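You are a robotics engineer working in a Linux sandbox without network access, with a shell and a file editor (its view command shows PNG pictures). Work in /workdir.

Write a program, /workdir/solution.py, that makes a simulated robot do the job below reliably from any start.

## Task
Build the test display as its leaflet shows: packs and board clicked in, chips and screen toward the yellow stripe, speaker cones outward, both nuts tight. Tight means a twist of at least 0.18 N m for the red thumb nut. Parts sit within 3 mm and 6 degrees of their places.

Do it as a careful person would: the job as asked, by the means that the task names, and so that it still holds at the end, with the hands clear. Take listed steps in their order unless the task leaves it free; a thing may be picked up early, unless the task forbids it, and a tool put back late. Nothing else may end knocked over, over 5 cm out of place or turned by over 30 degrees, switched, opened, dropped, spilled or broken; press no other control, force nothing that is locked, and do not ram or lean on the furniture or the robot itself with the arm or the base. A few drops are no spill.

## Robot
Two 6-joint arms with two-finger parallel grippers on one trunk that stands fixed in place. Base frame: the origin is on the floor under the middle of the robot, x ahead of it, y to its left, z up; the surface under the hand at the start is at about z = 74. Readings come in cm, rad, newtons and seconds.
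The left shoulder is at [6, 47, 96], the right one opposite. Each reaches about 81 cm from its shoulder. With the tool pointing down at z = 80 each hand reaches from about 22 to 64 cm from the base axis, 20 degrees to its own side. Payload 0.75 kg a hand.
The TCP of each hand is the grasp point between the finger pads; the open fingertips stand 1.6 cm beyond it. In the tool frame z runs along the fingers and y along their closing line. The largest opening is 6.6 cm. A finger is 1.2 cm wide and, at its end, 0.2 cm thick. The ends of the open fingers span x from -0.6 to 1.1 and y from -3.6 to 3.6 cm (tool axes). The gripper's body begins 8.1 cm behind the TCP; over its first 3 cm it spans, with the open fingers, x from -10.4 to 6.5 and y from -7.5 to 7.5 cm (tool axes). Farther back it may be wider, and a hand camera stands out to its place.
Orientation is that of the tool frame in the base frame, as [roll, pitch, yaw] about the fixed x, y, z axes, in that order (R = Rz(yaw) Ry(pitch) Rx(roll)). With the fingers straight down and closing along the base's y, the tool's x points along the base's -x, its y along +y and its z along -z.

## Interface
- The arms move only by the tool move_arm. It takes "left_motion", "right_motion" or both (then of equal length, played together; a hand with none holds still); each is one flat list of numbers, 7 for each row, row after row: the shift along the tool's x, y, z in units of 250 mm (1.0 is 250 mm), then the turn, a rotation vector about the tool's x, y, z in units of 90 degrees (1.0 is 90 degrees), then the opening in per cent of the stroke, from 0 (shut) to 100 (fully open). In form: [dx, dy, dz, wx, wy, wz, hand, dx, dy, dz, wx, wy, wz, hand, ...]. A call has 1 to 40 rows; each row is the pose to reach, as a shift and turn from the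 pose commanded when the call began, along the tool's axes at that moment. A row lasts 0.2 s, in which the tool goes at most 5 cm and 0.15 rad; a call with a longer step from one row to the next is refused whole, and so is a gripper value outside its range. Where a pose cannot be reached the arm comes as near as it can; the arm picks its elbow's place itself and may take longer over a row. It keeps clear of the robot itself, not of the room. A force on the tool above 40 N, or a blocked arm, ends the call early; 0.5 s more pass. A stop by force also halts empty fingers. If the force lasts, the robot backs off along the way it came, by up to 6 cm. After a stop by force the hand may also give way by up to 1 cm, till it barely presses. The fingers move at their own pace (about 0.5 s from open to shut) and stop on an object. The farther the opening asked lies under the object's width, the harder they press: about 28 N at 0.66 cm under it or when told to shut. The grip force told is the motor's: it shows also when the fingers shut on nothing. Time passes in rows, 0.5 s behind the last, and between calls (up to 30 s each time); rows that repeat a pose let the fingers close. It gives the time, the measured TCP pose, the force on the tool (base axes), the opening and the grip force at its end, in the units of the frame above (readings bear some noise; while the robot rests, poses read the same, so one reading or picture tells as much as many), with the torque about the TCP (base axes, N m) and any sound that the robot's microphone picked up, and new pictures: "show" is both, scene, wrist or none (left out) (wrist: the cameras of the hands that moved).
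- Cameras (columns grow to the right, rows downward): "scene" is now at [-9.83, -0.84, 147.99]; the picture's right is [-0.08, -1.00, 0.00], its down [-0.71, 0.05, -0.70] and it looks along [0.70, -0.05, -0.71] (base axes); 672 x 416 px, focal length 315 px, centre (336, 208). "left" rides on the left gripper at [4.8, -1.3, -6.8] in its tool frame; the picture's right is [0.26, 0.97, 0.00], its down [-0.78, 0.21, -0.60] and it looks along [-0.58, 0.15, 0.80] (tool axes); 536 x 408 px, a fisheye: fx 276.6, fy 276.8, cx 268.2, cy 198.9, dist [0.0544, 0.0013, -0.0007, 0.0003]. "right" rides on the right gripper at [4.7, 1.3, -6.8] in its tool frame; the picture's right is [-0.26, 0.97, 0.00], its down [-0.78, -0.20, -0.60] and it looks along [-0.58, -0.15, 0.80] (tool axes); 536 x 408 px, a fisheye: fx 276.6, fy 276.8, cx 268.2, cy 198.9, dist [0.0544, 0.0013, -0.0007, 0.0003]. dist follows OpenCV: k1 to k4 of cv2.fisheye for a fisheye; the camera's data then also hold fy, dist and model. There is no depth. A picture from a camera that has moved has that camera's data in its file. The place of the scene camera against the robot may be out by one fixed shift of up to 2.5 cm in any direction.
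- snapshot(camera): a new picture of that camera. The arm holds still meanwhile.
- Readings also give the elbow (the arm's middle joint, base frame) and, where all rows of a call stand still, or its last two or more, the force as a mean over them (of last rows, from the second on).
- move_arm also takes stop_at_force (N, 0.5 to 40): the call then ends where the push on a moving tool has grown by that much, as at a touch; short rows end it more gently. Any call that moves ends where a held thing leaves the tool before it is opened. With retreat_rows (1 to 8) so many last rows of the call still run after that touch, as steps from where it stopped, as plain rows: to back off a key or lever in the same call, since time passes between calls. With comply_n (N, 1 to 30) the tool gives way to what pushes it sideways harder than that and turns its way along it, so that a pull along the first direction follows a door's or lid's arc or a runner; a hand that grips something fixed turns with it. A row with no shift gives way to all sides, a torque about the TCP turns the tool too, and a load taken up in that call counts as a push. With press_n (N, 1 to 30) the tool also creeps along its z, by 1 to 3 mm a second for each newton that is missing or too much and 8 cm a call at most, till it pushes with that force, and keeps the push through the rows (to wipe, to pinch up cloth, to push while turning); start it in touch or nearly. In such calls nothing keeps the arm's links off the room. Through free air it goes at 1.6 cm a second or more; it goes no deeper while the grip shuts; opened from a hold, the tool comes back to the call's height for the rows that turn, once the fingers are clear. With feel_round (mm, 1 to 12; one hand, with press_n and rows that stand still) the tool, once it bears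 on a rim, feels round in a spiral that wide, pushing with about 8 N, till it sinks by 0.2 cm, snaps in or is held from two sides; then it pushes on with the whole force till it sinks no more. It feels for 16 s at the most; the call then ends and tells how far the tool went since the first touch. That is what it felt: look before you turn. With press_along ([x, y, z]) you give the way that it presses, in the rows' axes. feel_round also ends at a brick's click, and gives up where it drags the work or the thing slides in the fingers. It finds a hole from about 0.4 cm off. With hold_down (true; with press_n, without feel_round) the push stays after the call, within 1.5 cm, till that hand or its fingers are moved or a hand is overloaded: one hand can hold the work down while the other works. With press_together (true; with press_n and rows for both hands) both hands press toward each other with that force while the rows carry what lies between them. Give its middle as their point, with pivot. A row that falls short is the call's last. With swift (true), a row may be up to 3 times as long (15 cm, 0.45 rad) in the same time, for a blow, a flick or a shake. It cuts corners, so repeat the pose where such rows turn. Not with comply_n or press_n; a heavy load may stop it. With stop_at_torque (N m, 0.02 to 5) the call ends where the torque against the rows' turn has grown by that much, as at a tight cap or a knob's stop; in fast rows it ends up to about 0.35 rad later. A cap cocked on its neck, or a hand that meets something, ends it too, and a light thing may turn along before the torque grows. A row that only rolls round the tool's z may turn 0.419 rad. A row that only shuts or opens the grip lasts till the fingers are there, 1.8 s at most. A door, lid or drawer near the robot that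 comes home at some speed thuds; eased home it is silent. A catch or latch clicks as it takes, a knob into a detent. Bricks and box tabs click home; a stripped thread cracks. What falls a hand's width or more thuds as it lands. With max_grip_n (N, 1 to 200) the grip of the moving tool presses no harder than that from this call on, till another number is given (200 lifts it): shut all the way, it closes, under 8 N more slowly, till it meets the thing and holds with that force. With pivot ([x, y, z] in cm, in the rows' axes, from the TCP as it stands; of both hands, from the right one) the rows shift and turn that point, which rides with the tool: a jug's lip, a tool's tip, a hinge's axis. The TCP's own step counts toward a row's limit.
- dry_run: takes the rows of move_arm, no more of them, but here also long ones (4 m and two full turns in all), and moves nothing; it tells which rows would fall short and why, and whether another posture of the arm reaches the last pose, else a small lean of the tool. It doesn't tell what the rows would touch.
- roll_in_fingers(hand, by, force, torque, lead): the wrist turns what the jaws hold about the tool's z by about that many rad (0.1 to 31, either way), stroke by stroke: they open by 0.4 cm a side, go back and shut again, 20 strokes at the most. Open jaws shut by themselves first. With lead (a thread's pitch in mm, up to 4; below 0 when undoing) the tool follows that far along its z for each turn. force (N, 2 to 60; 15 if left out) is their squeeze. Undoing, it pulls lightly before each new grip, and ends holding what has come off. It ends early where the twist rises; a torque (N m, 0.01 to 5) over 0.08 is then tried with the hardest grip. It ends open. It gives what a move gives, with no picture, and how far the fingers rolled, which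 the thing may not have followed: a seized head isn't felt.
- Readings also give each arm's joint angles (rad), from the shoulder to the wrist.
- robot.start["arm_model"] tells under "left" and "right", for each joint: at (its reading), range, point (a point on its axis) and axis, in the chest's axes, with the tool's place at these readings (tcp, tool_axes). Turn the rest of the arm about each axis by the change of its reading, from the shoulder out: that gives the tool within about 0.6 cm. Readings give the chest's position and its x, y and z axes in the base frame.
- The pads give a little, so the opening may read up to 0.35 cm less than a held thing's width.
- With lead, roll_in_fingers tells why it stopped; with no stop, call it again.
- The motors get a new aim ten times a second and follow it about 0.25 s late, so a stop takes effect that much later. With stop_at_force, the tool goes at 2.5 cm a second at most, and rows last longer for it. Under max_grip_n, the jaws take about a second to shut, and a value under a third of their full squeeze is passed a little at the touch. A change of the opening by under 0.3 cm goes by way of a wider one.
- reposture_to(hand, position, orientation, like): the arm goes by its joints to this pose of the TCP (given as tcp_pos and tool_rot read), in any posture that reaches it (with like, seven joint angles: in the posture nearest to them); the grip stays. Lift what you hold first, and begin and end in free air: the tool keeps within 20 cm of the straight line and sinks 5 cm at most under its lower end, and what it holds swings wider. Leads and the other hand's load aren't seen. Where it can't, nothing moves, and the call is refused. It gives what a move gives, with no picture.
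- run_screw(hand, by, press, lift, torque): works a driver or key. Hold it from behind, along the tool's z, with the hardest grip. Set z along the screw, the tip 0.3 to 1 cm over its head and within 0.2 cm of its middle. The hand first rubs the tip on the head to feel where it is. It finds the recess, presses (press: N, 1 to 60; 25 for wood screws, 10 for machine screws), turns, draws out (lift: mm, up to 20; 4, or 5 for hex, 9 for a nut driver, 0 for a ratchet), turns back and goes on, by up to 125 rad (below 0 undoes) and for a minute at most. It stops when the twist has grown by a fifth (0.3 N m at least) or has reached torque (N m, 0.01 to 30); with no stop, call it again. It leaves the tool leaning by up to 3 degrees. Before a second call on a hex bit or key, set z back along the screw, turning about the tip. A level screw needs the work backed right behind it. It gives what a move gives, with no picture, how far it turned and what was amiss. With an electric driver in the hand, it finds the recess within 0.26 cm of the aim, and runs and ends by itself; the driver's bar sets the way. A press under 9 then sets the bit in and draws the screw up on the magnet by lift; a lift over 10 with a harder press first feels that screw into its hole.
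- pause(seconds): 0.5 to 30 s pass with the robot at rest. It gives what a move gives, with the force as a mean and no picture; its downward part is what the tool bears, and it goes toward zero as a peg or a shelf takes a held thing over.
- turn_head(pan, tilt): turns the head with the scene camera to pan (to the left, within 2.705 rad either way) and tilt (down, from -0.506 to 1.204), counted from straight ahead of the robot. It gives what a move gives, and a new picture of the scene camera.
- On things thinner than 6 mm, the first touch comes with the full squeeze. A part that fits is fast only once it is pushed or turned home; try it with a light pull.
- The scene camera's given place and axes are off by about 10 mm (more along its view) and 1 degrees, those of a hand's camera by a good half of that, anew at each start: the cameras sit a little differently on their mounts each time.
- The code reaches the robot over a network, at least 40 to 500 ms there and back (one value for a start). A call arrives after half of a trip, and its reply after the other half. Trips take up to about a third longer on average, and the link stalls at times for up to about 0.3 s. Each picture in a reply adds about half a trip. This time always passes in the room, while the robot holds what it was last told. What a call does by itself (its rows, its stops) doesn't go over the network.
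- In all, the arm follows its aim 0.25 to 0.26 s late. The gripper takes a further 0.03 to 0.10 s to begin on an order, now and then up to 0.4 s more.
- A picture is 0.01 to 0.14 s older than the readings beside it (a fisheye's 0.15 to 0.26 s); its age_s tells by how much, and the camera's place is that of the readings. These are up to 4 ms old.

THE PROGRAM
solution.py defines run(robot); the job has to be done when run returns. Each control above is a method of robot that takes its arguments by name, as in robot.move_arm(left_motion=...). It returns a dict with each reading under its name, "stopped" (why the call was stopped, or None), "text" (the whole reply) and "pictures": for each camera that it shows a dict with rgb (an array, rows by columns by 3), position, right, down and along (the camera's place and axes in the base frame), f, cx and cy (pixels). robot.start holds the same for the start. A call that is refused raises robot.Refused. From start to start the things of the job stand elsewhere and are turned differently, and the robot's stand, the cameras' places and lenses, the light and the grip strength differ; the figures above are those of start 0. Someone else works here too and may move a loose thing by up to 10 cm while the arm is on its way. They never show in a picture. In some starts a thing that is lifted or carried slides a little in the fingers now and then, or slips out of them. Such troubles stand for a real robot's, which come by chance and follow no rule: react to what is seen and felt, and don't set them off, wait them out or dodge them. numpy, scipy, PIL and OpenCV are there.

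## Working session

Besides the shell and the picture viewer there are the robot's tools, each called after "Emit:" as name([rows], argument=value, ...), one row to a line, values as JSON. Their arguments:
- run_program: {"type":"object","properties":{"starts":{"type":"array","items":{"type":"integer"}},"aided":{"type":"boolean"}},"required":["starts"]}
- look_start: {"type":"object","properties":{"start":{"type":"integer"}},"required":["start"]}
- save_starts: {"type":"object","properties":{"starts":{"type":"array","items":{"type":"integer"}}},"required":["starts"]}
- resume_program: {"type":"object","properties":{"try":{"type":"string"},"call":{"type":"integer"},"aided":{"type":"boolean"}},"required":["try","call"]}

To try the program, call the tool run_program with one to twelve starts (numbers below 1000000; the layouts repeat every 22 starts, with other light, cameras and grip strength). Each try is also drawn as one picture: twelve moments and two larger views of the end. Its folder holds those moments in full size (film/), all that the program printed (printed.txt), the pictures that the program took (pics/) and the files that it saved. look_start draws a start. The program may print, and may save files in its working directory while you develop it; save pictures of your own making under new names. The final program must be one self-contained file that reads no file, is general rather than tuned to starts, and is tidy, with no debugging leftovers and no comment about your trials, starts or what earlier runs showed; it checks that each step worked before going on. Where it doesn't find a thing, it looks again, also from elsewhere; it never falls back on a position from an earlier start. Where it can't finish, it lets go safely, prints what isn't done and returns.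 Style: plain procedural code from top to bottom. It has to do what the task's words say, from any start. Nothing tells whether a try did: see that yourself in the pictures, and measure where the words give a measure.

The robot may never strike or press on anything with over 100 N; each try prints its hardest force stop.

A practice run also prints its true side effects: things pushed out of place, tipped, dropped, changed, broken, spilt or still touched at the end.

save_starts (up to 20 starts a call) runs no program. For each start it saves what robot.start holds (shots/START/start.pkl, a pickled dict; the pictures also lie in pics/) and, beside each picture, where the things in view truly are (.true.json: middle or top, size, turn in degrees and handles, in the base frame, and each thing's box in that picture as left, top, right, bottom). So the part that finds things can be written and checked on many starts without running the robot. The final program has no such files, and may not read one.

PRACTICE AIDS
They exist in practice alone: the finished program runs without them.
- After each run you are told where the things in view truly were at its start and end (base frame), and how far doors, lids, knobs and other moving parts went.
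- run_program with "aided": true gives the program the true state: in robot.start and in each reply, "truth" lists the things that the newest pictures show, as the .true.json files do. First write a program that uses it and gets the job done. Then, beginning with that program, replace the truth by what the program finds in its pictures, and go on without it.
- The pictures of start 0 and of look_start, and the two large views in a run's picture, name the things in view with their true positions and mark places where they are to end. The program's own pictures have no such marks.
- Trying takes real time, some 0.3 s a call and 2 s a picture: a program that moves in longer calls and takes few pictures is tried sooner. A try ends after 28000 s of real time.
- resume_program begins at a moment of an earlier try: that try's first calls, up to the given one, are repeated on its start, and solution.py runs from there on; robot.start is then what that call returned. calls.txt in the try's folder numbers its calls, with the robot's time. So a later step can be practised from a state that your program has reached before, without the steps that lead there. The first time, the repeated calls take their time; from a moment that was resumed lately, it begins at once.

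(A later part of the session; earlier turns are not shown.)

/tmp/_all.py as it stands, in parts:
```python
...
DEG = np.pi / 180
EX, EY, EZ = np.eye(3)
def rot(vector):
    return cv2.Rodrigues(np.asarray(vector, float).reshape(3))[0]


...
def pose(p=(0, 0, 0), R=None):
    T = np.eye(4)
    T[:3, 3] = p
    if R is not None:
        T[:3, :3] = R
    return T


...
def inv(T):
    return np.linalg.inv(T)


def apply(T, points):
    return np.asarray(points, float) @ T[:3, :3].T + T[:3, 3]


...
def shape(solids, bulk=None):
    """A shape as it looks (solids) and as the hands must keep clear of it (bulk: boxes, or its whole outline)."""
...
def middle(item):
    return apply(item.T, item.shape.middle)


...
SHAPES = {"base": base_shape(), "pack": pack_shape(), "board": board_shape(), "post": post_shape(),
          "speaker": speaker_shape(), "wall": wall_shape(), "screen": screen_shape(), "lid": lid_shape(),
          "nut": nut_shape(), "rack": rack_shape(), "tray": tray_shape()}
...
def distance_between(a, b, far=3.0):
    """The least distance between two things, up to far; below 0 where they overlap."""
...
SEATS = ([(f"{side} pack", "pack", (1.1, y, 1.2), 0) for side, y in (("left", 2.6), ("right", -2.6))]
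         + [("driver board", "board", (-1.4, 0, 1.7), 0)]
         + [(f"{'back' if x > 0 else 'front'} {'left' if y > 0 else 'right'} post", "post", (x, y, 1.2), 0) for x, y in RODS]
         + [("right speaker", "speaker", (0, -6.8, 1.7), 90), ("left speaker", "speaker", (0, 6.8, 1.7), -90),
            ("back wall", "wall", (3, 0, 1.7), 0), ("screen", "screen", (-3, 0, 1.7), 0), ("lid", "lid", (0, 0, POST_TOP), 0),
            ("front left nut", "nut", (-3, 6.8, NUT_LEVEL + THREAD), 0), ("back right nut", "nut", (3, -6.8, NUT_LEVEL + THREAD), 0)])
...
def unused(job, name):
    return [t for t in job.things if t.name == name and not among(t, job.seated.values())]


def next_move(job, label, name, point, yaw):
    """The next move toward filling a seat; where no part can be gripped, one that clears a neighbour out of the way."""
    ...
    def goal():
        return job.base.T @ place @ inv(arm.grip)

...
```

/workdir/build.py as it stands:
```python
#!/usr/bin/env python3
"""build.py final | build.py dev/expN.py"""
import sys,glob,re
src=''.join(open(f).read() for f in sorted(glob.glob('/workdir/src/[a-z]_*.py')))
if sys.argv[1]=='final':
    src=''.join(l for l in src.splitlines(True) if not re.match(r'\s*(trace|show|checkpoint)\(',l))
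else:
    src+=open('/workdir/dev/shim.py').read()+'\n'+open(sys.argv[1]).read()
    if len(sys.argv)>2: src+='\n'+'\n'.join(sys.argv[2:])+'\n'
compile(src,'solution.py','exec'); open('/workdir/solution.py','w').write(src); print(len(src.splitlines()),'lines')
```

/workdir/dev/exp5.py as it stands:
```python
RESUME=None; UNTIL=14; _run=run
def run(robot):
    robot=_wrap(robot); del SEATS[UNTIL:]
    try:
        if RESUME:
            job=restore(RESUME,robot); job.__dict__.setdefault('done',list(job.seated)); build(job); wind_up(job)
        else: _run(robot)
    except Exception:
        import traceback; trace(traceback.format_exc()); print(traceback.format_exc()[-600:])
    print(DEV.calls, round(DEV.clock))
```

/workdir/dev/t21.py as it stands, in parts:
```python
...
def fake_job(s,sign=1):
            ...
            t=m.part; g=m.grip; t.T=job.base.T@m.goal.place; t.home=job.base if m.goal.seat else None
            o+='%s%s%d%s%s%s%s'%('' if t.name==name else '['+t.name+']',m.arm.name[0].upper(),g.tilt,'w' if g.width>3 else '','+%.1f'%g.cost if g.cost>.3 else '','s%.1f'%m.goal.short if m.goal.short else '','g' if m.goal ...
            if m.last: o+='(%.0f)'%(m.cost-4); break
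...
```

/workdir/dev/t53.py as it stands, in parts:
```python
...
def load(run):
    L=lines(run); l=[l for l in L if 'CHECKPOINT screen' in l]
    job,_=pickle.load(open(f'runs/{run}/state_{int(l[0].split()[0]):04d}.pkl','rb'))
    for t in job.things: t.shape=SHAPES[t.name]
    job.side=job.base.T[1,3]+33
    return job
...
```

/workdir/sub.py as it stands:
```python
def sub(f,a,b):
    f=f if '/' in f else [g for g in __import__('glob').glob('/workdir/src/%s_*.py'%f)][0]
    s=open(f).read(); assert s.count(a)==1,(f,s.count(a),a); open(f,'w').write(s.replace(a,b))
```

```bash
cd /workdir && sed -n 1,102p src/c_parts.py; cat dev/t54.py
```

```text
# ----------------------------------------------------------------------------------------------
# The kit. Each frame has its origin under the middle, x toward the back and y along the length
# ----------------------------------------------------------------------------------------------
GREY, DARK, SLATE, GLASS, BLACK = (172, 172, 178), (70, 70, 72), (55, 55, 58), (50, 50, 50), (22, 22, 24)
WHITE, CREAM, ALU, STEEL = (225, 222, 205), (225, 218, 198), (190, 190, 188), (150, 150, 150)
YELLOW, GOLD, ORANGE, RED = (225, 190, 50), (230, 190, 110), (200, 130, 30), (205, 45, 40)
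GREEN, TEAL, BLUE, NAVY, SKY = (40, 95, 45), (30, 140, 145), (40, 90, 200), (20, 60, 110), (150, 185, 215)
TABLE_TOP = 74.0
RODS = [(a * 3.0, b * 6.8) for a in (1, -1) for b in (1, -1)]
ROD_TOP, PLAIN_ROD_TOP = 11.5, 10.7  # the rods at the front left and the back right are threaded and taller
POST_TOP = 9.7
NUT_LEVEL, THREAD, PITCH = 10.12, 0.57, 0.095  # a tight nut's height, its way down the thread, and that of one turn


def base_shape():
    pockets = [(both(1.03, x), both(1.03, y)) for x, y in RODS] + [(both(1.03, 1.1), both(1.93, y)) for y in both(2.6)]
    solids = [box(both(5), both(8.8), (0, 1.2), DARK), box((-4.78, -4.17), both(5.43), (1.7, 1.71), YELLOW),
              box(both(0.11, -1.4), both(3), (1.7, 2.33), DARK)]
    solids += pocketed(both(4.9), both(8.7), (1.2, 1.696), pockets, DARK)
    solids += pocketed(both(4.9), both(8.7), (1.696, 1.7), pockets, GREY)
    solids += frame(both(0.4, -1.4), both(3.32), both(0.11, -1.4), both(3), (1.7, 2.38), WHITE)
    solids += [box(both(0.3, 1.1), both(0.25, y + k), (1.2, 1.25), GOLD) for y in both(2.6) for k in (-1, 0, 1)]
    rods = [(x, y, ROD_TOP if x * y < 0 else PLAIN_ROD_TOP) for x, y in RODS]
    solids += [disc(x, y, [(0.23, 1.2), (0.23, top - 0.2), (0.12, top)], STEEL) for x, y, top in rods]
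    return shape(solids, [(both(5), both(8.8), (0, 1.7)), (both(0.4, -1.4), both(3.3), (1.7, 2.4))]
                 + [(both(0.22, x), both(0.22, y), (1.7, top)) for x, y, top in rods])


def pack_shape():
    cuts = [(a, b, z) for a, b in ((0, 0.15), (0.15, 0), (0.045, 0.045)) for z in (0.9, 6.45)]
    cuts += [(0.045, 0.15, 6.555), (0.15, 0.045, 6.555), (0.15, 0.15, 6.6)]
    body = solid([(sx * (1 - a), sy * (1.89 - b), z) for sx in (-1, 1) for sy in (-1, 1) for a, b, z in cuts], BLUE)
    return shape([body, box(both(1), both(1.9), (0, 0.9), SLATE), box(both(1.01), both(1.3), (3.03, 5.07), WHITE)])


def board_shape():
    return shape([box(both(0.06), both(4.2), (0.65, 6.4), GREEN), box(both(0.06), both(2.95), (0, 0.65), GOLD),
                  box((-0.3, 0), both(1.2), (2.7, 5), SLATE), box((-0.3, 0), (-3.17, -2.19), (3.68, 4.66), SLATE)])


def post_shape():
    corners = [box((a * 0.32, a * 0.99), (b * 0.32, b * 0.99), (0, 8.5), ALU) for a in (-1, 1) for b in (-1, 1)]
    return shape(corners + [box(both(0.52), both(0.52), (0, 8.5), ALU), disc(0, 0, [(0.26, -0.005), (0.26, 8.505)], DARK)])


def speaker_shape():
    return shape([box(both(0.26), both(2.45), (0, 7.9), RED), face_disc(0, 4.45, 1.76, (-0.29, 0), SLATE),
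                  face_disc(0, 4.45, 0.98, (0, 0.93), ALU)],
                 [(both(0.27), both(2.45), (0, 7.9)), ((0, 0.93), both(1), both(1, 4.45))])


def wall_shape():
    return shape([box(both(0.26), both(6.23), (0, 7.9), TEAL)]
                 + [box(both(0.27), both(0.15, k * 0.697), (1.8, 6.2), SLATE) for k in range(-6, 7)])


def screen_shape():
    return shape([box(both(0.28), both(6.25), (0, 7.9), GLASS), box((-0.285, -0.28), both(5.56), (0.6, 7.55), NAVY, False),
                  box((-0.29, -0.28), both(2.08), (0.15, 0.55), GREY), box((0.28, 0.285), both(5.63), (0.4, 7.56), CREAM),
                  box((0.28, 0.29), both(1.46), (0.5, 2.57), ORANGE)])


def lid_shape():
    solids = [box(both(4.2), both(8), (0, 0.42), YELLOW), box(both(0.65), both(3.75), (1.9, 2.35), YELLOW)]
    solids += [box(both(0.65), (s * 2.65, s * 3.75), (0.42, 1.9), YELLOW) for s in (-1, 1)]
    solids += [disc(x, y, [(0.27, -0.005), (0.27, 0.425)], (120, 95, 30)) for x, y in RODS]
    return shape(solids, [(both(4.2), both(8), (0, 0.42)), (both(0.65), both(3.75), (0.42, 2.4))])


def nut_shape():
    return shape([disc(0, 0, [(1.31, 0.45), (1.31, 1.5)], RED, 24), disc(0, 0, [(0.5, 0), (0.5, 0.45)], RED),
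                  disc(0, 0, [(0.28, -0.005), (0.28, 1.505)], (60, 20, 20))],
                 [(both(a), both(b), (0, 1.5)) for a, b in ((1.28, 0.45), (0.45, 1.28), (0.98, 0.98))])


def rack_shape():
    slots = [(both(w, x), both(half, y), (0.6, 1.4)) for x, y, w, half in (
        (-10.5, 0, 0.6, 6.6), (-3.5, 0, 0.45, 3.3), (3.5, 4.1, 0.6, 2.8), (3.5, -4.1, 0.6, 2.8), (10.5, 0, 0.6, 6.6))]
    return shape([rounded(both(13), both(7.8), 0.6, (0, 0.6), CREAM)] + [box(*s, CREAM) for s in slots],
                 [(both(13), both(7.8), (0, 0.6))] + slots)


def tray_shape():
    rims = [s for y in both(3.6) for s in frame(both(1.3, -2.5), both(2.2, y), both(1.05, -2.5), both(1.95, y), (0.6, 1.1), CREAM)]
    return shape([rounded(both(13), both(7), 0.6, (0, 0.6), CREAM)] + rims,
                 [(both(13), both(7), (0, 0.6))] + [np.c_[s.points.min(0), s.points.max(0)] for s in rims])


def finger_solid(side, width, levels):
    return solid([(x, side * (width / 2 + y), z) for xs, ys, z in levels for x in xs for y in ys], BLACK)


SHAPES = {"base": base_shape(), "pack": pack_shape(), "board": board_shape(), "post": post_shape(),
          "speaker": speaker_shape(), "wall": wall_shape(), "screen": screen_shape(), "lid": lid_shape(),
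          "nut": nut_shape(), "rack": rack_shape(), "tray": tray_shape()}
# what the rack and the tray hold, and where
STOCK = {"rack": [("screen", -10.5, 0), ("board", -3.5, 0), ("speaker", 3.5, 4.1), ("speaker", 3.5, -4.1), ("wall", 10.5, 0)],
         "tray": [("post", x, y) for x in (5, 10.5) for y in (3.5, -3.5)]}
STOCK_LEVEL, LID_LEVEL = 0.6, 1.5
DISPLAY = shape([box(both(4.2), both(8.2), (0, 12.1), GREY)])  # the room that the finished work takes up
"""plans under real arm errors: t54.py samples layouts..."""
src=open('/workdir/dev/t21.py').read(); exec(src[:src.index("if __name__")])
POOL=[]
for d in sorted(glob.glob('runs/0[12][780]_start*')):
    if d[5:8] not in ('017','018','020'): continue
    job,_=pickle.load(open(sorted(glob.glob(d+'/state_*.pkl'))[3],'rb')); s=int(d.split('start')[1])%22
    true=[t for t in seed(s) if t.name=='base'][0].T[:3,3]; off=job.base.T[:3,3]-true
    for a in job.arms.values():
        e=a.errors.copy(); e[6:9]-=off*[1,1,0]; e[15:]=0; POOL.append(e)
POOL=np.array(POOL)
if sys.argv[1]=='0': print(POOL[:,:9].std(0),np.abs(POOL[:,:9]).max(0))
for a in sys.argv[2:]:
  for k in range(int(sys.argv[1])):
    s=int(a); dice=np.random.default_rng(s*100+k); job=fake_job(s,1 if k%2 else -1); out=[]; t0=time.time()
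    for arm in job.arms.values(): arm.errors=POOL[dice.integers(len(POOL))]*dice.choice([-1.15,1.15])
    for t in job.things:
        if t.name in('pack','nut','lid'): t.T=nudge(t.T,dice.normal(size=6)*[.1,.1,0,0,0,.02])
    for label,name,point,yaw in SEATS:
        o=name[:4]+' '; worst=0
        for j in range(7):
            m=next_move(job,label,name,point,yaw)
            if not m: o+='NONE!!'; worst=99; t=(unused(job,name)+[thing(name,SHAPES[name],np.eye(4))])[0]; t.T=job.base.T@pose(point,rot(EZ*yaw*DEG)); break
            t=m.part; g=m.grip; t.T=job.base.T@m.goal.place; t.home=m.goal.home; worst=max(worst,m.cost if m.last else 0)
            o+='%s%s%d'%('' if t.name==name else '['+t.name+']',m.arm.name[0].upper(),g.tilt)
            if m.last: o+='(%.0f)'%(m.cost-4); break
            o+='>'
        else: o+='LOOP!!'; worst=99
        job.seated[label]=t
        if name=='nut':
            st=[stroke_for(job,arm,t) for arm in job.arms.values()]; b=max(st,key=len); le=lean(b[0]@pose(R=DOWN))/DEG if b else -1
            o+=' stroke %d lean %d'%(len(b),le); worst=max(worst,99*(len(b)<25 or le>10))
        if worst>15 or o.count('>')>2: out.append(o)
    print(a,k,'|'.join(out),flush=True)
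```

```bash
cd /workdir && cat > /tmp/e1.py <<'E'
from sub import sub
sub('h', '''HOP = 4.0''', '''RIM_SPOTS = [(-2.5, y, 1.1) for y in (-3.6, 0, 3.6)]  # a pack can also lie across the rims of the tray's pockets
HOP = 4.0''')
sub('h', '''        for spot, yaw, tip in itertools.product(spots, range(0, 360, 20), tips):
            R = rot''', '''        places = [*itertools.product(spots, tips), *itertools.product(apply(job.tray.T, RIM_SPOTS), tips[1:])]
        for (spot, tip), yaw in itertools.product(places, range(0, 360, 20)):
            R = rot''')
E
PYTHONPATH=/workdir python3 /tmp/e1.py && cat dev/lib.py | head -20 && cat > dev/t63.py <<'E'
"""dropped right pack: t63.py samples layouts..."""
src=open('/workdir/dev/t21.py').read(); exec(src[:src.index("if __name__")])
RIMS=RIM_SPOTS
for a in sys.argv[2:]:
  s=int(a); res=[]
  for k in range(int(sys.argv[1])):
    dice=np.random.default_rng(s*100+k); row=''
    for rims in (RIMS,):
        RIM_SPOTS=rims
        job=fake_job(s); packs=unused(job,'pack'); packs[0].T=job.base.T@pose(SEATS[0][2]); packs[0].home=job.base; job.seated['left pack']=packs[0]; p=packs[1]; p.home=None
        dice=np.random.default_rng(s*100+k)
        while True:
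            xy=job.base.T[:2,3]+[dice.uniform(-13,8),dice.uniform(-22,8)]
            on=(np.abs(apply(inv(job.tray.T),np.r_[xy,74]))[:2]<[13,7]).all()
            p.T=pose(np.r_[xy,75+.6*on],rot(EZ*dice.uniform(0,6.28))@rot(EY*90*DEG))@pose(-p.shape.middle)
            if min(distance_between(p,t) for t in job.things if t is not p)>-0.05 and xy[0]>22: break
        o='(%.0f,%.0f,%.0f)'%(*(xy-job.base.T[:2,3]),np.arctan2(p.T[1,2],p.T[0,2])/DEG); t0=time.time()
        for j in range(6):
            m=next_move(job,*SEATS[1])
            if not m: o+='NONE!!'; break
            t=m.part; t.T=job.base.T@m.goal.place; t.home=m.goal.home
            o+='%s%s%d%s'%('' if t.name=='pack' else '['+t.name+']',m.arm.name[0].upper(),m.grip.tilt,'r' if abs(middle(t)[2]-76.1)<.1 else '')
            if m.last: break
            o+='>'
        else: o+='LOOP!!'
        res.append(o)
  print(a,' '.join(res),flush=True)
E
python3 build.py dev/exp5.py; (timeout 170 python3 dev/t63.py 8 9 12 18 14 > /tmp/a.txt 2>&1 &  timeout 170 python3 dev/t63.py 8 1 0 16 3 > /tmp/b.txt 2>&1; wait); cat /tmp/a.txt /tmp/b.txt
```

```text
import sys,glob,pickle,time,os
os.environ.setdefault('OPENBLAS_NUM_THREADS','1')
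import numpy as np
np.set_printoptions(precision=2,suppress=True,linewidth=200)
_src=''.join(open(f).read() for f in sorted(glob.glob('/workdir/src/[a-z]_*.py')))
open('/tmp/_all.py','w').write(_src)
exec(compile(_src,'/tmp/_all.py','exec'))
def trace(*a): print(*a)
def overlay(view,wanted,others,scale=2,crop=None,gamma=.75,res=None,flip=True,spacing=3.):
    im=(255*(view.rgb/255)**gamma).astype(np.uint8)[...,::-1]
    im=cv2.resize(im,None,fx=scale,fy=scale,interpolation=cv2.INTER_CUBIC)
    m=res.marks if res is not None and hasattr(res,'marks') else edge_marks(view,wanted,others,spacing)
    if len(m.owner):
        F=np.array([i.T for i in wanted])[m.owner]; P=np.einsum('nij,nj->ni',F[:,:3,:3],m.local)+F[:,:3,3]
        px=(project(view,P)+.5)*scale-.5
        for i,p in enumerate(px):
            c=(0,255,0) if res is None or not hasattr(res,'quality') or res.quality[i]>.4 else (255,0,255)
            cv2.circle(im,tuple(int(x) for x in np.rint(p*16)),int(16*.4*min(scale,2.5)) ,c,-1,cv2.LINE_AA,4)
    if crop is not None:
        c,(w,h)=crop; c=(project(view,np.array(c))*scale)
2242 lines
9 (-10,1,179)R90r>R-50>R0 (-10,0,-72)NONE!! (-9,5,-74)R-75r>R50>R0 (-10,-1,-150)NONE!! (-8,-9,7)R-90r>R50>R0 (7,0,90)NONE!! (7,-9,56)R75r>R50>R0 (-9,-11,-68)R50>R0
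12 (-12,-19,99)NONE!! (-9,1,-86)NONE!! (-12,-12,22)R-75r>R-50>R-7 (-12,-4,-176)R90r>R50>R-7 (-11,7,176)R90r>R50>R-7 (-10,2,110)NONE!! (-9,5,-132)NONE!! (-9,-9,-76)R-58>R0
18 (-10,-6,-165)R-90r>R50>R-7 (-10,-4,98)NONE!! (-9,-4,-178)R90r>R50>R-7 (-12,-7,-149)NONE!! (-12,7,5)R-90r>R50>R-7 (-11,-11,67)NONE!! (-9,5,-104)NONE!! (-11,6,-157)NONE!!
14 (-11,-4,134)NONE!! (-10,4,-53)NONE!! (-13,-11,-141)NONE!! (-11,-7,111)NONE!! (-10,-17,-167)R90r>R50>L0 (-8,1,-69)R-75r>R50>L0 (-12,-4,72)NONE!! (-11,0,-142)NONE!!
1 (-12,7,-145)R90r>R-50>R0 (-8,2,-115)L90>R75>R0 (-10,-4,-64)R-90r>R-42>R0 (-6,-15,65)R90r>R-50>R0 (-10,-11,-89)R58>R0 (-6,-15,-100)R-90r>R50>R0 (-6,-16,116)R90r>R-50>R0 (-12,-19,-103)R-90r>R-42>R0
0 (-13,2,-32)L90>L-50>L0 (-12,1,-166)L90>L58>L0 (-8,-13,-67)R50>L0 (3,-21,-106)[post]R35>R-90r>R50>L0 (-11,-4,135)L90>L58>L0 (-7,-20,138)L-58>L0 (3,-21,75)[post]R35>R90r>R50>L0 (-8,-13,-46)R50>L0
```

```bash
cd /workdir && cat > dev/t62.py <<'E'
exec(open('/workdir/dev/lib.py').read())
import pickle
def trace(*a): print(*a)
for sg in (1,-1):
    job,_=pickle.load(open('runs/024_start75/state_0064.pkl','rb'))
    for t in job.things: t.shape=SHAPES.get(t.name,t.shape)
    p=unused(job,'pack')[0]
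    p.T=pose([23.9,-9.5,75.0],rot(EZ*-161*DEG)@rot(EY*sg*90*DEG))@pose(-p.shape.middle); p.home=None
    for j in range(4):
        m=next_move(job,*SEATS[1])
        if not m: print('NONE'); break
        m.part.T=job.base.T@m.goal.place; print(middle(m.part), m.part.T[:3,2])
        if m.last: break
E
python3 dev/t62.py 2>&1 | cut -c1-200; (timeout 100 python3 dev/t21.py 7 -7 18 -18 > /tmp/a.txt 2>&1 & timeout 100 python3 dev/t21.py 16 -16 8 9 > /tmp/b.txt 2>&1; wait); cut -c1-90 /tmp/a.txt /tmp/b.txt; for s in 95 104 106; do grep -E "plan pack" runs/024_start$s/trace.txt | cut -c1-200; done
```

```text
plan pack 18.642980277365808 [('right', 90, 3.8, 2.4, 0.0), ('right', 50, 3.8, 0.3, 0.0), ('right', 0, 2.0, 0.0, 0)]
[ 35.56 -26.74  76.1 ] [ 0.17 -0.98  0.  ]
plan pack 11.520055284723654 [('right', 50, 3.8, 0.3, 0.0), ('right', 0, 2.0, 0.0, 0)]
[ 24.88 -12.3   77.3 ] [0. 0. 1.]
plan pack 4.073875460541674 [('right', 0, 2.0, 0.0, 0)]
[36.51 -6.75 78.5 ] [0. 0. 1.]
plan pack 17.188615614268762 [('right', -90, 3.8, 1.0, 0.0), ('right', 50, 3.8, 0.3, 0.0), ('right', 0, 2.0, 0.0, 0)]
[ 35.56 -26.74  76.1 ] [-0.5   0.87  0.  ]
plan pack 11.581717443344669 [('right', 50, 3.8, 0.3, 0.0), ('right', 0, 2.0, 0.0, 0)]
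[ 24.88 -12.3   77.3 ] [0. 0. 1.]
plan pack 4.073875460541674 [('right', 0, 2.0, 0.0, 0)]
[36.51 -6.75 78.5 ] [0. 0. 1.]
7 pack R0w>L0(0)|pack R-90w>R50w>R0(1)|boar L7(0)|post R0>L7(0)|post R7(0)|post R28(2)|pos
16 pack R7(0)|pack R0(6)|boar L-35(8)|post R28(2)|post R0(0)|post R14(1)|post R0(0)|spea L
-16 pack R7(0)|pack R0(6)|boar L-35(8)|post R28(2)|post R0(0)|post R14(1)|post R0(0)|spea 
8 pack R-14(1)|pack R0w>R0(1)|boar L7(0)|post R0>L7(0)|post R7(0)|post R28(2)|post R7(0)|s
9 pack R0(0)|pack R21(7)|boar L7(1)|post R21(1)|post R0(0)|post R7(0)|post R0(0)|spea L0>R
36 89s plan pack 19.37 [('right', -90, 3.8, 0.3, 0.0), ('right', 75, 3.8, 0.3, 0.0), ('right', -14, 2.0, 0.0, 0)]
36 89s plan pack 9.14 [('right', 0, 3.8, 0.3, 0.0), ('left', 0, 2.0, 0.0, 0)]
57 157s plan pack 18.26 [('right', -90, 3.8, 0.3, 0.0), ('right', -58, 3.8, 0.3, 0.0), ('right', -14, 2.0, 0.0, 0)]
57 157s plan pack 4.32 [('left', 0, 2.0, 0.0, 0)]
86 216s plan pack 17.88 [('right', -90, 3.8, 0.3, 0.0), ('right', -58, 3.8, 0.3, 0.0), ('right', 0, 2.0, 0.0, 0)]
110 268s plan pack 12.93 [('right', -58, 3.8, 0.3, 0.0), ('right', 0, 2.0, 0.0, 0)]
136 328s plan pack 4.90 [('right', 0, 2.0, 0.0, 0)]
36 85s plan pack 8.61 [('right', 0, 3.8, 0.3, 0.0), ('right', 7, 2.0, 0.0, 0)]
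36 85s plan pack 4.30 [('right', 7, 2.0, 0.0, 0)]
66 158s plan pack 8.42 [('right', 0, 3.8, 0.3, 0.0), ('right', 0, 2.0, 0.0, 0)]
88 198s plan pack 4.08 [('right', 0, 2.0, 0.0, 0)]
36 82s plan pack 5.59 [('right', 0, 2.0, 0.0, 0)]
62 145s plan pack 18.45 [('right', -90, 3.8, 0.3, 0.0), ('right', 50, 3.8, 0.3, 0.0), ('right', -7, 2.0, 0.0, 0)]
86 219s plan pack 18.44 [('right', -90, 3.8, 0.3, 0.0), ('right', 50, 3.8, 0.3, 0.0), ('right', -7, 2.0, 0.0, 0)]
108 266s plan pack 13.35 [('right', 50, 3.8, 0.3, 0.0), ('right', -7, 2.0, 0.0, 0)]
133 322s plan pack 4.14 [('right', -7, 2.0, 0.0, 0)]
```

```bash
cd /workdir && for d in runs/024_start*; do echo "== $d $(grep -c 'ATTEMPT.*False' $d/trace.txt) fails, $(grep -c 'RELEASED False' $d/trace.txt) unseen"; grep -E "ATTEMPT.*False|TROUBLE|STOPPED|FIND AGAIN" $d/trace.txt | cut -c1-120 | head -12; done; cat src/l_nuts.py
```

```text
== runs/024_start104 2 fails, 0 unseen
143 306s ATTEMPT board 0 False
208 428s ATTEMPT post 0 False
565 1232s STOPPED stopped in row 38 (right hand): the torque grew by the amount asked; the commanded pose is now the mea
662 1529s STOPPED stopped in row 4 (right hand): the torque grew by the amount asked; the commanded pose is now the meas
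== runs/024_start106 0 fails, 0 unseen
402 857s TROUBLE the screen slipped out
404 860s FIND AGAIN screen
534 1234s STOPPED stopped in row 7 (right hand): the torque grew by the amount asked; the commanded pose is now the meas
618 1493s STOPPED stopped in row 37 (right hand): the torque grew by the amount asked; the commanded pose is now the mea
== runs/024_start64 1 fails, 0 unseen
339 771s ATTEMPT wall 0 False
497 1203s STOPPED stopped in row 5 (left hand): the torque grew by the amount asked; the commanded pose is now the measu
593 1500s STOPPED stopped in row 5 (right hand): the torque grew by the amount asked; the commanded pose is now the meas
== runs/024_start65 0 fails, 0 unseen
472 1252s STOPPED stopped in row 5 (left hand): the torque grew by the amount asked; the commanded pose is now the measu
600 1607s STOPPED stopped in row 38 (left hand): the torque grew by the amount asked; the commanded pose is now the meas
== runs/024_start66 1 fails, 0 unseen
161 350s ATTEMPT board 0 False
560 1282s STOPPED stopped in row 4 (left hand): the torque grew by the amount asked; the commanded pose is now the measu
694 1642s STOPPED stopped in row 4 (left hand): the torque grew by the amount asked; the commanded pose is now the measu
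== runs/024_start67 3 fails, 0 unseen
87 202s ATTEMPT pack 0 False
289 616s ATTEMPT speaker 0 False
362 763s ATTEMPT screen 0 False
493 1141s STOPPED stopped in row 38 (left hand): the torque grew by the amount asked; the commanded pose is now the meas
584 1434s STOPPED stopped in row 5 (right hand): the torque grew by the amount asked; the commanded pose is now the meas
== runs/024_start68 0 fails, 0 unseen
442 930s TROUBLE the nut is not where it was
444 936s FIND AGAIN nut
551 1270s STOPPED stopped in row 3 (left hand): the torque grew by the amount asked; the commanded pose is now the measu
645 1556s STOPPED stopped in row 11 (right hand): the torque grew by the amount asked; the commanded pose is now the mea
== runs/024_start72 1 fails, 0 unseen
114 238s ATTEMPT pack 0 False
568 1207s STOPPED stopped in row 38 (left hand): the torque grew by the amount asked; the commanded pose is now the meas
697 1511s STOPPED stopped in row 5 (right hand): the torque grew by the amount asked; the commanded pose is now the meas
== runs/024_start75 0 fails, 0 unseen
97 210s STOPPED stopped in row 8 (right hand): the held thing left the tool; the commanded pose is now the measured one
99 213s TROUBLE the right arm was stopped: stopped in row 8 (right hand): the held thing left the tool; the commanded po
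101 215s FIND AGAIN pack
109 229s TROUBLE no way to take a pack
109 229s FIND AGAIN pack
117 259s TROUBLE no way to take a pack
117 259s FIND AGAIN pack
125 289s TROUBLE no way to take a pack
125 289s FIND AGAIN pack
133 319s TROUBLE no way to take a pack
133 319s FIND AGAIN pack
141 350s TROUBLE no way to take a pack
== runs/024_start95 1 fails, 0 unseen
158 375s ATTEMPT pack 0 False
594 1361s STOPPED stopped in row 38 (left hand): the torque grew by the amount asked; the commanded pose is now the meas
698 1648s STOPPED stopped in row 5 (right hand): the torque grew by the amount asked; the commanded pose is now the meas
== runs/024_start96 4 fails, 0 unseen
182 363s ATTEMPT post 0 False
278 541s ATTEMPT post 0 False
293 565s ATTEMPT post 0 False
430 842s ATTEMPT screen 0 False
576 1245s STOPPED stopped in row 36 (left hand): the torque grew by the amount asked; the commanded pose is now the meas
678 1540s STOPPED stopped in row 6 (right hand): the torque grew by the amount asked; the commanded pose is now the meas


# ----------------------------------------------------------------------------------------------
# Screwing a nut down
# ----------------------------------------------------------------------------------------------
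TIGHT, AMPLE = 0.26, 0.38  # N m as read, which takes in the wrist's friction
NOTCH = 0.065  # rad from one pose of a stroke to the next


def stroke_for(job, arm, nut):
    """The tool's poses in the nut's frame along the longest clockwise stroke; the tool leans if the arm is too short."""
    def is_easy(grip):
        hand = hand_thing(arm, shift(z=-THREAD) @ nut.T @ grip, 3.6)
        return strain(arm, nut.T @ grip) < np.inf and room_for(job, hand, [nut], 0.5) > 0.05

    ahead = np.arctan2(*apply(inv(nut.T), SHOULDER[arm.name])[1::-1]) + np.pi
    best = []
    for tilt in (0, 9, 16, 23):
        halves = [list(itertools.takewhile(is_easy, (grip_at("nut", (ahead + way * (k + 0.5) * NOTCH) / DEG, tilt) for k in range(38))))
                  for way in (1, -1)]
        best = max(best, halves[0][::-1] + halves[1], key=len)
        if len(best) * NOTCH > 1.8:
            break
    return best


def swing(job, arm, nut, grips, press=0.0, **options):
    joints = [joints_for(arm, nut.T @ grip) for grip in grips]
    return follow(job, arm, joints, [load_for(arm, q, middle(nut), -EZ * press) for q in joints], hold=1, **options)


def twist_home(job, arm, nut, grips):
    """Turns on notch by notch, at most till the fingers have slid over a corner of the nut; tells whether it is tight."""
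    twists = []
    for grip in grips[:17]:
        reply = swing(job, arm, nut, [grip], 1.0)
        twists.append(-read_pose(reply, arm.name)[:3, 2] @ reply[arm.name + "_torque"])
        trace("twist", len(twists), twists[-1], arm.width)
        if twists[-1] > AMPLE:
            return True
    return sorted(twists)[-2] > TIGHT


def turn_nut(job, arm, nut, grips):
    """Runs the nut down with a light grip till it is snug, then tightens it with the full one; tells whether it is tight."""
    turned, snug, floor = 0.0, False, job.base.T[2, 3] + NUT_LEVEL
    while turned < 1.6 * THREAD / PITCH * 2 * np.pi:
        loosen(job, PART, freedom([0.04, 0.04, 0.01], 0))
        measure(job, take_view(job, arm), nut)
        require(settle(job, arm, nut.T @ grips[0], tolerance=0.12), "the hand does not get round the nut")
        set_fingers(job, arm, 0, 5, max_grip_n=200 if snug else 15)
        require(abs(arm.width - 2.45) < 0.3, "the grip on the nut is amiss")
        if not snug:
            snug = bool(swing(job, arm, nut, grips[2::2], 1.5, stop_at_torque=0.12)["stopped"])
        elif twist_home(job, arm, nut, grips[1:]):
            return True
        else:
            snug = False
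        reached = int(np.argmin([norm(gap(tool_of(arm), nut.T @ grip)[3:]) for grip in grips]))
        turned += max(reached * NOTCH, 0.5)
        nut.T[2, 3] = max(nut.T[2, 3] - reached * NOTCH / (2 * np.pi) * PITCH, floor)
        trace("stroke", turned, snug, apply(inv(job.base.T), nut.T[:3, 3]), arm.width)
        set_fingers(job, arm, 3.6)
        swing(job, arm, nut, grips[:reached + 1:2][::-1])
    return False


def screw_down(job, nut):
    """Tightens a nut that sits on its rod; tells whether it is then tight and seen down on the lid."""
    place = pose(np.r_[apply(inv(job.base.T), nut.T[:3, 3])[:2], NUT_LEVEL])
    strokes = [(arm, stroke_for(job, arm, nut)) for arm in job.arms.values()]
    arm, grips = max(strokes, key=lambda s: len(s[1]) - (s[1] and strain(s[0], nut.T @ s[1][0]) or 0))
    trace("SCREW", arm.name, len(grips), lean(grips[0] @ pose(R=DOWN)) / DEG)
    require(len(grips) > 8, "no hand can turn the nut")
    park(job, other_arm(job, arm))
    try:
        travel(job, arm, shift(z=3.5) @ nut.T @ grips[0], 100)
        attend(job, nut, freedom([0.15, 0.15, 0.03], 0.1))
        require(measure(job, take_view(job, arm), nut), "the nut is not where it was")
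        arm.opening = 3.8 / 0.066
        glide(job, arm, shift(z=1.8) @ nut.T @ grips[0], step=0.6, hold=1)
        require(settle(job, arm, shift(z=1.8) @ nut.T @ grips[0], tolerance=0.15, height=0.4), "the hand does not get over the nut")
        glide(job, arm, nut.T @ grips[0], step=0.6)
        tight = turn_nut(job, arm, nut, grips)
    finally:
        job.part = None
        set_fingers(job, arm, 3.8, max_grip_n=200)
        glide(job, arm, pose(way_up(tool_of(arm)) * 4.5) @ tool_of(arm), step=0.7)
    return sits_right(job, arm, nut, place, False) and tight
```

```bash
cd /workdir && cat > dev/t64.py <<'E'
src=open('/workdir/dev/t21.py').read(); i=src.index("if __name__"); exec(src[:i]); del SEATS[2:]; exec(src[i:])
E
(timeout 120 python3 dev/t64.py 18 -18 > /tmp/a.txt 2>&1 & timeout 120 python3 dev/t64.py -7 2 > /tmp/b.txt 2>&1; wait); cat /tmp/a.txt /tmp/b.txt; python3 build.py final; python3 - <<'E'
import ast,re,collections
s=open('/workdir/solution.py').read(); t=ast.parse(s)
loads=collections.Counter(n.id for n in ast.walk(t) if isinstance(n,ast.Name) and isinstance(n.ctx,ast.Load))
for n in t.body:
    names=[n.name] if isinstance(n,ast.FunctionDef) else [x.id for tt in getattr(n,'targets',[]) for x in ast.walk(tt) if isinstance(x,ast.Name)] if isinstance(n,ast.Assign) else [(a.asname or a.name).split('.')[0] for a in n.names] if isinstance(n,(ast.Import,ast.ImportFrom)) else []
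    for k in names:
        if not loads[k]: print('unused',k)
import builtins
defined={n.name for n in ast.walk(t) if isinstance(n,ast.FunctionDef)}|{n.id for n in ast.walk(t) if isinstance(n,ast.Name) and isinstance(n.ctx,ast.Store)}|{a.arg for n in ast.walk(t) if isinstance(n,ast.arguments) for a in n.args+n.kwonlyargs+[x for x in (n.vararg,n.kwarg) if x]}|{(a.asname or a.name).split('.')[0] for n in ast.walk(t) if isinstance(n,(ast.Import,ast.ImportFrom)) for a in n.names}|{n.name for n in ast.walk(t) if isinstance(n,ast.ExceptHandler)}
print('undefined',[k for k in loads if k not in defined and not hasattr(builtins,k)])
for f in ast.walk(t):
    if isinstance(f,ast.FunctionDef):
        st={n.id for n in ast.walk(f) if isinstance(n,ast.Name) and isinstance(n.ctx,ast.Store)}|{a.arg for a in f.args.args}; ld={n.id for n in ast.walk(f) if isinstance(n,ast.Name) and isinstance(n.ctx,ast.Load)}
        u=st-ld-{'_','attempt','peck'}
        if u: print(f.name,u)
print(max(map(len,s.splitlines())), re.findall(r'trace|show\(|checkpoint|open\(|pickle|truth',s))
E
```

```text
18 pack R0(0)|pack R58w+1.2>R-7(0) 17s
-18 pack R0(1)|pack R-90w>R50w>R-7(0) 17s
-7 pack R0w>L0(0)|pack R90w>R50w>R0(1) 44s
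2 pack R21(1)|pack R0(1) 1s
2112 lines
unused turn
unused wrap
unused jacobian
unused on_level
unused run
undefined []
cheapest_route {'hop'}
take {'kind'}
144 ['open(', 'open(', 'open(']
```

```bash
cd /workdir && cat src/a_geom.py src/b_solid.py src/i_look.py | grep -v '^$' | cut -c1-170
```

```text
"""Builds the test display: packs, board, posts, speaker plates, back wall, screen, lid, nuts."""
import functools
import itertools
from types import SimpleNamespace as Record
import cv2
import numpy as np
from scipy.spatial import ConvexHull
from scipy.spatial.transform import Rotation
# ----------------------------------------------------------------------------------------------
# Poses: 4 x 4 matrices, lengths in cm, angles in rad
# ----------------------------------------------------------------------------------------------
DEG = np.pi / 180
EX, EY, EZ = np.eye(3)
def rot(vector):
    return cv2.Rodrigues(np.asarray(vector, float).reshape(3))[0]
def rotvec(R):
    return Rotation.from_matrix(R[:3, :3]).as_rotvec()
def pose(p=(0, 0, 0), R=None):
    T = np.eye(4)
    T[:3, 3] = p
    if R is not None:
        T[:3, :3] = R
    return T
def shift(x=0.0, y=0.0, z=0.0):
    return pose((x, y, z))
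def turn(axis, angle):
    return pose(R=rot(np.asarray(axis, float) * angle))
def inv(T):
    return np.linalg.inv(T)
def apply(T, points):
    return np.asarray(points, float) @ T[:3, :3].T + T[:3, 3]
def nudge(T, step):
    """T shifted by step[:3] and turned by step[3:] about its own origin, both in the outer axes."""
    return pose(T[:3, 3] + step[:3], rot(step[3:]) @ T[:3, :3])
def gap(A, B):
    """The step that nudges A to B."""
    return np.r_[B[:3, 3] - A[:3, 3], rotvec(B[:3, :3] @ A[:3, :3].T)]
def blend(A, B, share):
    return nudge(A, gap(A, B) * share)
def norm(v):
    return float(np.linalg.norm(v))
def unit(v):
    v = np.asarray(v, float)
    return v / np.maximum(np.linalg.norm(v, axis=-1, keepdims=True), 1e-12)
def wrap(angle, period=2 * np.pi):
    return (angle + period / 2) % period - period / 2
def heading(T):
    """The turn of a pose about the vertical, read from its y axis."""
    return float(np.arctan2(-T[0, 1], T[1, 1]))
def lean(T):
    return float(np.arccos(np.clip(T[2, 2], -1, 1)))
# ----------------------------------------------------------------------------------------------
# Arm kinematics. Joints: waist, shoulder, elbow, forearm roll, wrist pitch, wrist roll
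# ----------------------------------------------------------------------------------------------
HANDS = ("left", "right")
SIDE = {"left": -1.0, "right": 1.0}
SHOULDER = {"left": np.array([6.01, 47.0, 96.01]), "right": np.array([6.01, -47.0, 96.01])}
UPPER_ARM, FOREARM, HAND_LENGTH, ELBOW_BEND = 30.58, 30.0, 19.97, 0.196
JOINT_LOW = np.array([-3.05, -1.81, 0.035, -3.05, -1.83, -3.05])
JOINT_HIGH = np.array([3.05, 1.22, 3.10, 3.05, 2.19, 3.05])
DOWN = np.diag([-1.0, 1.0, -1.0])
def forward(hand, q):
    """The tool's pose at joint angles q, and each joint's point and axis."""
    s = SIDE[hand]
    R0 = rot(EZ * s * q[0])
    elbow = SHOULDER[hand] + R0 @ rot(EY * (q[1] + ELBOW_BEND)) @ EZ * UPPER_ARM
    R2 = R0 @ rot(EY * (q[1] + q[2]))
    wrist = elbow + R2[:, 2] * FOREARM
    R3 = R2 @ rot(EZ * s * q[3])
    R = R3 @ rot(EY * q[4]) @ rot(EZ * s * q[5])
    points = np.array([SHOULDER[hand], SHOULDER[hand], elbow, wrist, wrist, wrist])
    axes = np.array([s * EZ, R0[:, 1], R0[:, 1], s * R2[:, 2], R3[:, 1], s * R[:, 2]])
    return pose(wrist + R[:, 2] * HAND_LENGTH, R), points, axes
def jacobian(hand, q):
    T, points, axes = forward(hand, q)
    return np.vstack([np.cross(axes, T[:3, 3] - points).T, axes.T])
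def inverse(hand, T):
    """Joint angles for a tool pose or a stack of them, elbow up; out of reach the arm is given stretched."""
    s = SIDE[hand]
    x, y, z = (T[..., :3, 3] - T[..., :3, 2] * HAND_LENGTH - SHOULDER[hand]).T
    azimuth = np.arctan2(y, x)
    bend = np.arccos(np.clip((x * x + y * y + z * z - UPPER_ARM ** 2 - FOREARM ** 2) / (2 * UPPER_ARM * FOREARM), -1, 1))
    upper = np.arctan2(np.hypot(x, y), z) - np.arctan2(FOREARM * np.sin(bend), UPPER_ARM + FOREARM * np.cos(bend))
    M = Rotation.from_euler("ZY", np.array([azimuth, upper + bend]).T).inv().as_matrix() @ T[..., :3, :3]
    return np.array([s * azimuth, upper - ELBOW_BEND, bend + ELBOW_BEND, s * np.arctan2(M[..., 1, 2], M[..., 0, 2]),
                     np.arccos(np.clip(M[..., 2, 2], -1, 1)), s * np.arctan2(M[..., 2, 1], -M[..., 2, 0])]).T
def read_pose(reply, hand):
    return pose(reply[hand + "_tcp_pos"], Rotation.from_euler("xyz", reply[hand + "_tool_rot"]).as_matrix())
# ----------------------------------------------------------------------------------------------
# Shapes made of convex solids
# ----------------------------------------------------------------------------------------------
def solid(points, colour, edged=True):
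    """The convex hull of the points, with its faces and edges."""
    points = np.asarray(points, float)
    hull = ConvexHull(points)
    planes, face = np.unique(np.round(hull.equations, 5) + 0.0, axis=0, return_inverse=True)
    face, edges = face.ravel(), []
    for i, corners in enumerate(hull.simplices):
        for k, j in enumerate(hull.neighbors[i]):
            if edged and j > i and face[i] != face[j]:
                a, b = np.delete(corners, k)
                edges.append(np.r_[points[a], points[b], planes[face[i], :3], planes[face[j], :3]])
    return Record(points=points, planes=planes, edges=np.array(edges).reshape(-1, 12), colour=np.array(colour, float))
def box(xs, ys, zs, colour, edged=True):
    return solid(list(itertools.product(xs, ys, zs)), colour, edged)
def both(half, middle=0.0):
    return middle - half, middle + half
def disc(x, y, rings, colour, sides=12, edged=True):
    """A body of revolution about a vertical axis, from (radius, height) pairs."""
    turns = np.arange(sides) * 2 * np.pi / sides
    return solid([(x + r * np.cos(a), y + r * np.sin(a), z) for r, z in rings for a in turns], colour, edged)
def face_disc(y, z, radius, xs, colour, sides=24):
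    turns = np.arange(sides) * 2 * np.pi / sides
    return solid([(x, y + radius * np.cos(a), z + radius * np.sin(a)) for x in xs for a in turns], colour)
def frame(xs, ys, inner_xs, inner_ys, zs, colour):
    return [box((xs[0], inner_xs[0]), ys, zs, colour), box((inner_xs[1], xs[1]), ys, zs, colour),
            box(inner_xs, (ys[0], inner_ys[0]), zs, colour), box(inner_xs, (inner_ys[1], ys[1]), zs, colour)]
def pocketed(xs, ys, zs, pockets, colour):
    """A plate with rectangular pockets (xs, ys) right through it, cut into strips."""
    cuts, solids = sorted({*ys, *(y for _, pys in pockets for y in pys)}), []
    for y0, y1 in zip(cuts, cuts[1:]):
        inside = sorted(pxs for pxs, pys in pockets if pys[0] <= y0 and y1 <= pys[1])
        stops = [xs[0], *(x for pxs in inside for x in pxs), xs[1]]
        solids += [box(stops[i:i + 2], (y0, y1), zs, colour) for i in range(0, len(stops), 2)]
    return solids
def rounded(xs, ys, radius, zs, colour):
    cuts = ((0, radius), (0.3 * radius, 0.3 * radius), (radius, 0))
    return solid([(x + sx * a, y + sy * b, z) for x, sx in zip(xs, (1, -1)) for y, sy in zip(ys, (1, -1))
                  for a, b in cuts for z in zs], colour)
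def edge_points(solids, spacing):
    edges = np.vstack([s.edges for s in solids])
    return np.vstack([np.linspace(e[:3], e[3:6], int(norm(e[3:6] - e[:3]) / spacing) + 2) for e in edges])
def shape(solids, bulk=None):
    """A shape as it looks (solids) and as the hands must keep clear of it (bulk: boxes, or its whole outline)."""
    points = np.vstack([s.points for s in solids])
    low, high = points.min(0), points.max(0)
    bulk = np.array([np.c_[low, high]] if bulk is None else bulk, float)
    return Record(solids=solids, low=low, high=high, middle=(low + high) / 2, radius=norm(high - low) / 2,
                  edges=np.vstack([s.edges for s in solids]), bulk=bulk,
                  outline=edge_points([box(*b, (0, 0, 0)) for b in bulk], 0.4))
def thing(name, form, T, home=None):
    """home: the rack, tray or base that the thing stands in."""
    return Record(name=name, shape=form, T=T, home=home)
def among(item, things):
    return any(item is other for other in things)
def middle(item):
    return apply(item.T, item.shape.middle)
def carry_along(group, T):
    """Puts the group's first thing at T; the others keep their places on it."""
    move = T @ inv(group[0].T)
    for item in group:
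        item.T = move @ item.T
def cast(origin, rays, things):
    """What the rays meet first: distance, index of the thing, colour and normal of the face."""
    nearness, owner = np.zeros(len(rays)), np.full(len(rays), -1)
    colour, normal = np.zeros((len(rays), 3)), np.zeros((len(rays), 3))
    for index, item in enumerate(things):
        R, form = item.T[:3, :3], item.shape
        eye, local = (origin - item.T[:3, 3]) @ R, rays @ R
        local[np.abs(local) < 1e-9] = 1e-9
        low, high = (form.low - 1e-3 - eye) / local, (form.high + 1e-3 - eye) / local
        far = np.maximum(low, high).min(1)
        chosen = np.flatnonzero((np.minimum(low, high).max(1) < far) & (far > 0))
        if not len(chosen):
            continue
        local = local[chosen].T
        for s in form.solids:
            height = s.planes[:, :3] @ eye + s.planes[:, 3]
            front = height > 0
            if not front.any():
                continue
            closeness = (s.planes[:, :3] / -np.where(np.abs(height) < 1e-9, -1e-9, height)[:, None]) @ local
            entry = closeness[front].min(0)
            hit = np.flatnonzero(entry > np.maximum(closeness[~front].max(0, initial=0), nearness[chosen]))
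            if len(hit):
                at = chosen[hit]
                nearness[at], owner[at], colour[at] = entry[hit], index, s.colour
                normal[at] = s.planes[front, :3][closeness[front][:, hit].argmin(0)] @ R.T
    return 1 / np.maximum(nearness, 1e-4), owner, colour, normal
# ----------------------------------------------------------------------------------------------
# Looking with the hands' cameras
# ----------------------------------------------------------------------------------------------
BACKDROP = shape([box((-50, 50), (-50, 50), (30, 31), GREY, False), box((-31, -30), (-50, 50), (-50, 50), GREY, False)])
def place_view(job, view, T=None):
    """Puts a hand camera's view, and the hands that show in it, where the tool is, or at the tool pose T."""
    arm, other = view.arm, other_arm(job, view.arm)
    T, width = (tool_of(arm), round(arm.width, 2)) if T is None else (T, 6.6)
    view.T, view.hands = T @ mount_of(arm), [thing("fingers", form, T) for form in finger_shapes(width)]
    view.hands.append(hand_thing(other, tool_of(other), other.width))
def take_view(job, arm):
    view = make_view(order(job, "snapshot", camera=arm.name)["pictures"][arm.name])
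    view.arm = arm
    place_view(job, view)
    return view
def in_the_way(job, view, wanted):
    return [t for t in job.things if not among(t, wanted)] + view.hands + [view.table]
def fit_in(job, view, wanted, ways, pivot, riders=(), search=4):
    result = fit(view, wanted, in_the_way(job, view, wanted), ways, pivot, riders, search)
    show(job, view, wanted, result)
    return result
def learn_mount(job, view):
    """Refines the camera's mount from the outline of the empty fingers."""
    response, ways = doubt_in_view(job, view.arm, view.arm)
    tips, behind = view.hands[0], thing("backdrop", BACKDROP, tool_of(view.arm))
    result = fit(view, [tips], [behind], ways, tips.T[:3, 3], search=6)
    trace("mount", view.arm.name, result.score, result.count, ways @ result.values * [10, 10, 10, 57, 57, 57])
    if result.score > 0.55:
        learn(job, response, ways, result, 60)
    place_view(job, view)
def measure(job, view, item, least=0.42):
    """Learns from where the base, or the part being worked on, shows in a view; tells whether it was seen."""
    response, ways = doubt_in_view(job, view.arm, item)
    wanted, riders = group_of(job, item), []
    if item is job.base:
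        wanted = [t for t in wanted if t.name != "post" and t is not job.part]
        riders = [t for t in job.things if not among(t, wanted) and not holder_of(job, t)] + [view.table]
    starts = [t.T for t in wanted + riders]
    result = fit_in(job, view, wanted, ways, item.T[:3, 3], riders, 6 if norm(ways[:3]) > 0.4 else 3)
    for t, T in zip(wanted + riders, starts):
        t.T = T
    seen = result.score > least and result.count > (100 if item is job.base else 15)
    trace("measure", item.name, view.arm.name, result.score, int(result.count), ways @ result.values * [10, 10, 10, 57, 57, 57], "" if seen else "UNSEEN")
    if seen:
        learn(job, response, ways, result, 120 if item is job.base else 25)
        place_view(job, view)
    return seen
def viewpoint(arm, target, distance, swing, dip):
    """The tool's pose with the camera looking at the target, from the shoulder's side but for the swing."""
    azimuth = np.arctan2(*(target - SHOULDER[arm.name])[1::-1]) + swing * DEG * SIDE[arm.name]
    along = rot(EZ * azimuth) @ rot(EY * dip * DEG) @ EX
    right = rot(EZ * azimuth) @ EY
    return pose(target - along * distance, np.column_stack([right, np.cross(along, right), along])) @ inv(mount_of(arm))
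def is_open(job, arm, T, avoid):
    hand = hand_thing(arm, T, 6.6)
    return strain(arm, T) < 3 and room_for(job, hand, arm=arm) >= 2.5 and all(distance_between(hand, t, 4.0) >= 4.0 for t in avoid)
def look_from(job, arm, target, distance, swing, dip):
    """Brings the camera to the free viewpoint that comes nearest to the wish; tells whether there was one."""
    wishes = itertools.product((0, 3, 6, 10, 15), (0, 15, -15, 30, -30), (0, 8, -8, 16, -16, 25))
    for further, aside, steeper in sorted(wishes, key=lambda w: (w[0] / 5) ** 2 + (w[1] / 20) ** 2 + (w[2] / 10) ** 2):
        T = viewpoint(arm, np.asarray(target, float), distance + further, swing + aside, min(dip + steeper, 88))
        if is_open(job, arm, T, ()):
            travel(job, arm, T, 100)
            return True
    return False
def look_at(job, arm, item, target, dips, avoid=(), rank=0):
    """Brings the camera to where it sees the most of a thing (with rank: to another such place); tells whether it could."""
    view, rated = Record(**vars(arm.lens), arm=arm), []
    for swing, dip in itertools.product(range(-45, 46, 15), dips):
        poses = (viewpoint(arm, target, distance, swing, dip) for distance in (21, 24, 28, 34, 42, 50))
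        T = next((T for T in poses if is_open(job, arm, T, avoid)), None)
        if T is not None:
            place_view(job, view, T)
            seen = edge_marks(view, [item], in_the_way(job, view, [item])).weight.sum()
            rated.append((seen / (1 + 0.1 * strain(arm, T) + (swing / 100) ** 2), T))
    rated.sort(key=lambda r: -r[0])
    if rated:
        travel(job, arm, rated[min(3 * rank, len(rated) - 1)][1], 100)
    return bool(rated)
def park(job, arm):
    s = SIDE[arm.name]
    T = tool_pose((24, -s * 36, 103), s * 25 * DEG, 10 * DEG)
    if norm(gap(tool_of(arm), T)[:3]) > 4:
        travel(job, arm, T, None if arm.held else 100)
def nearest_arm(job, point):
    return min((arm for arm in job.arms.values() if not arm.held), key=lambda arm: norm(point - SHOULDER[arm.name]))
def calibrate(job, arm):
    """Learns the arm's errors from views of the base; tells whether enough of them were good."""
    good = 0
    for distance, swing, dip in ((32, -25, 50), (27, 25, 65), (27, 0, 35), (25, -45, 65), (28, 40, 45), (30, -10, 60), (36, 10, 50)):
        if good < 4 and look_from(job, arm, apply(job.base.T, (0, 0, 5)), distance, swing, dip):
            view = take_view(job, arm)
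            if good < 2:
                learn_mount(job, view)
            before = job.base.T[:3, 3]
            good += measure(job, view, job.base)
            shift_all(job, job.base.T[:3, 3] - before)
    return good >= 3
def shift_all(job, step):
    """Corrects the scene camera's place, and with it all that was seen from there but the base."""
    job.scene_shift = job.scene_shift + step
    for item in job.things:
        if not among(item, group_of(job, job.base)):
            item.T = pose(step) @ item.T
```

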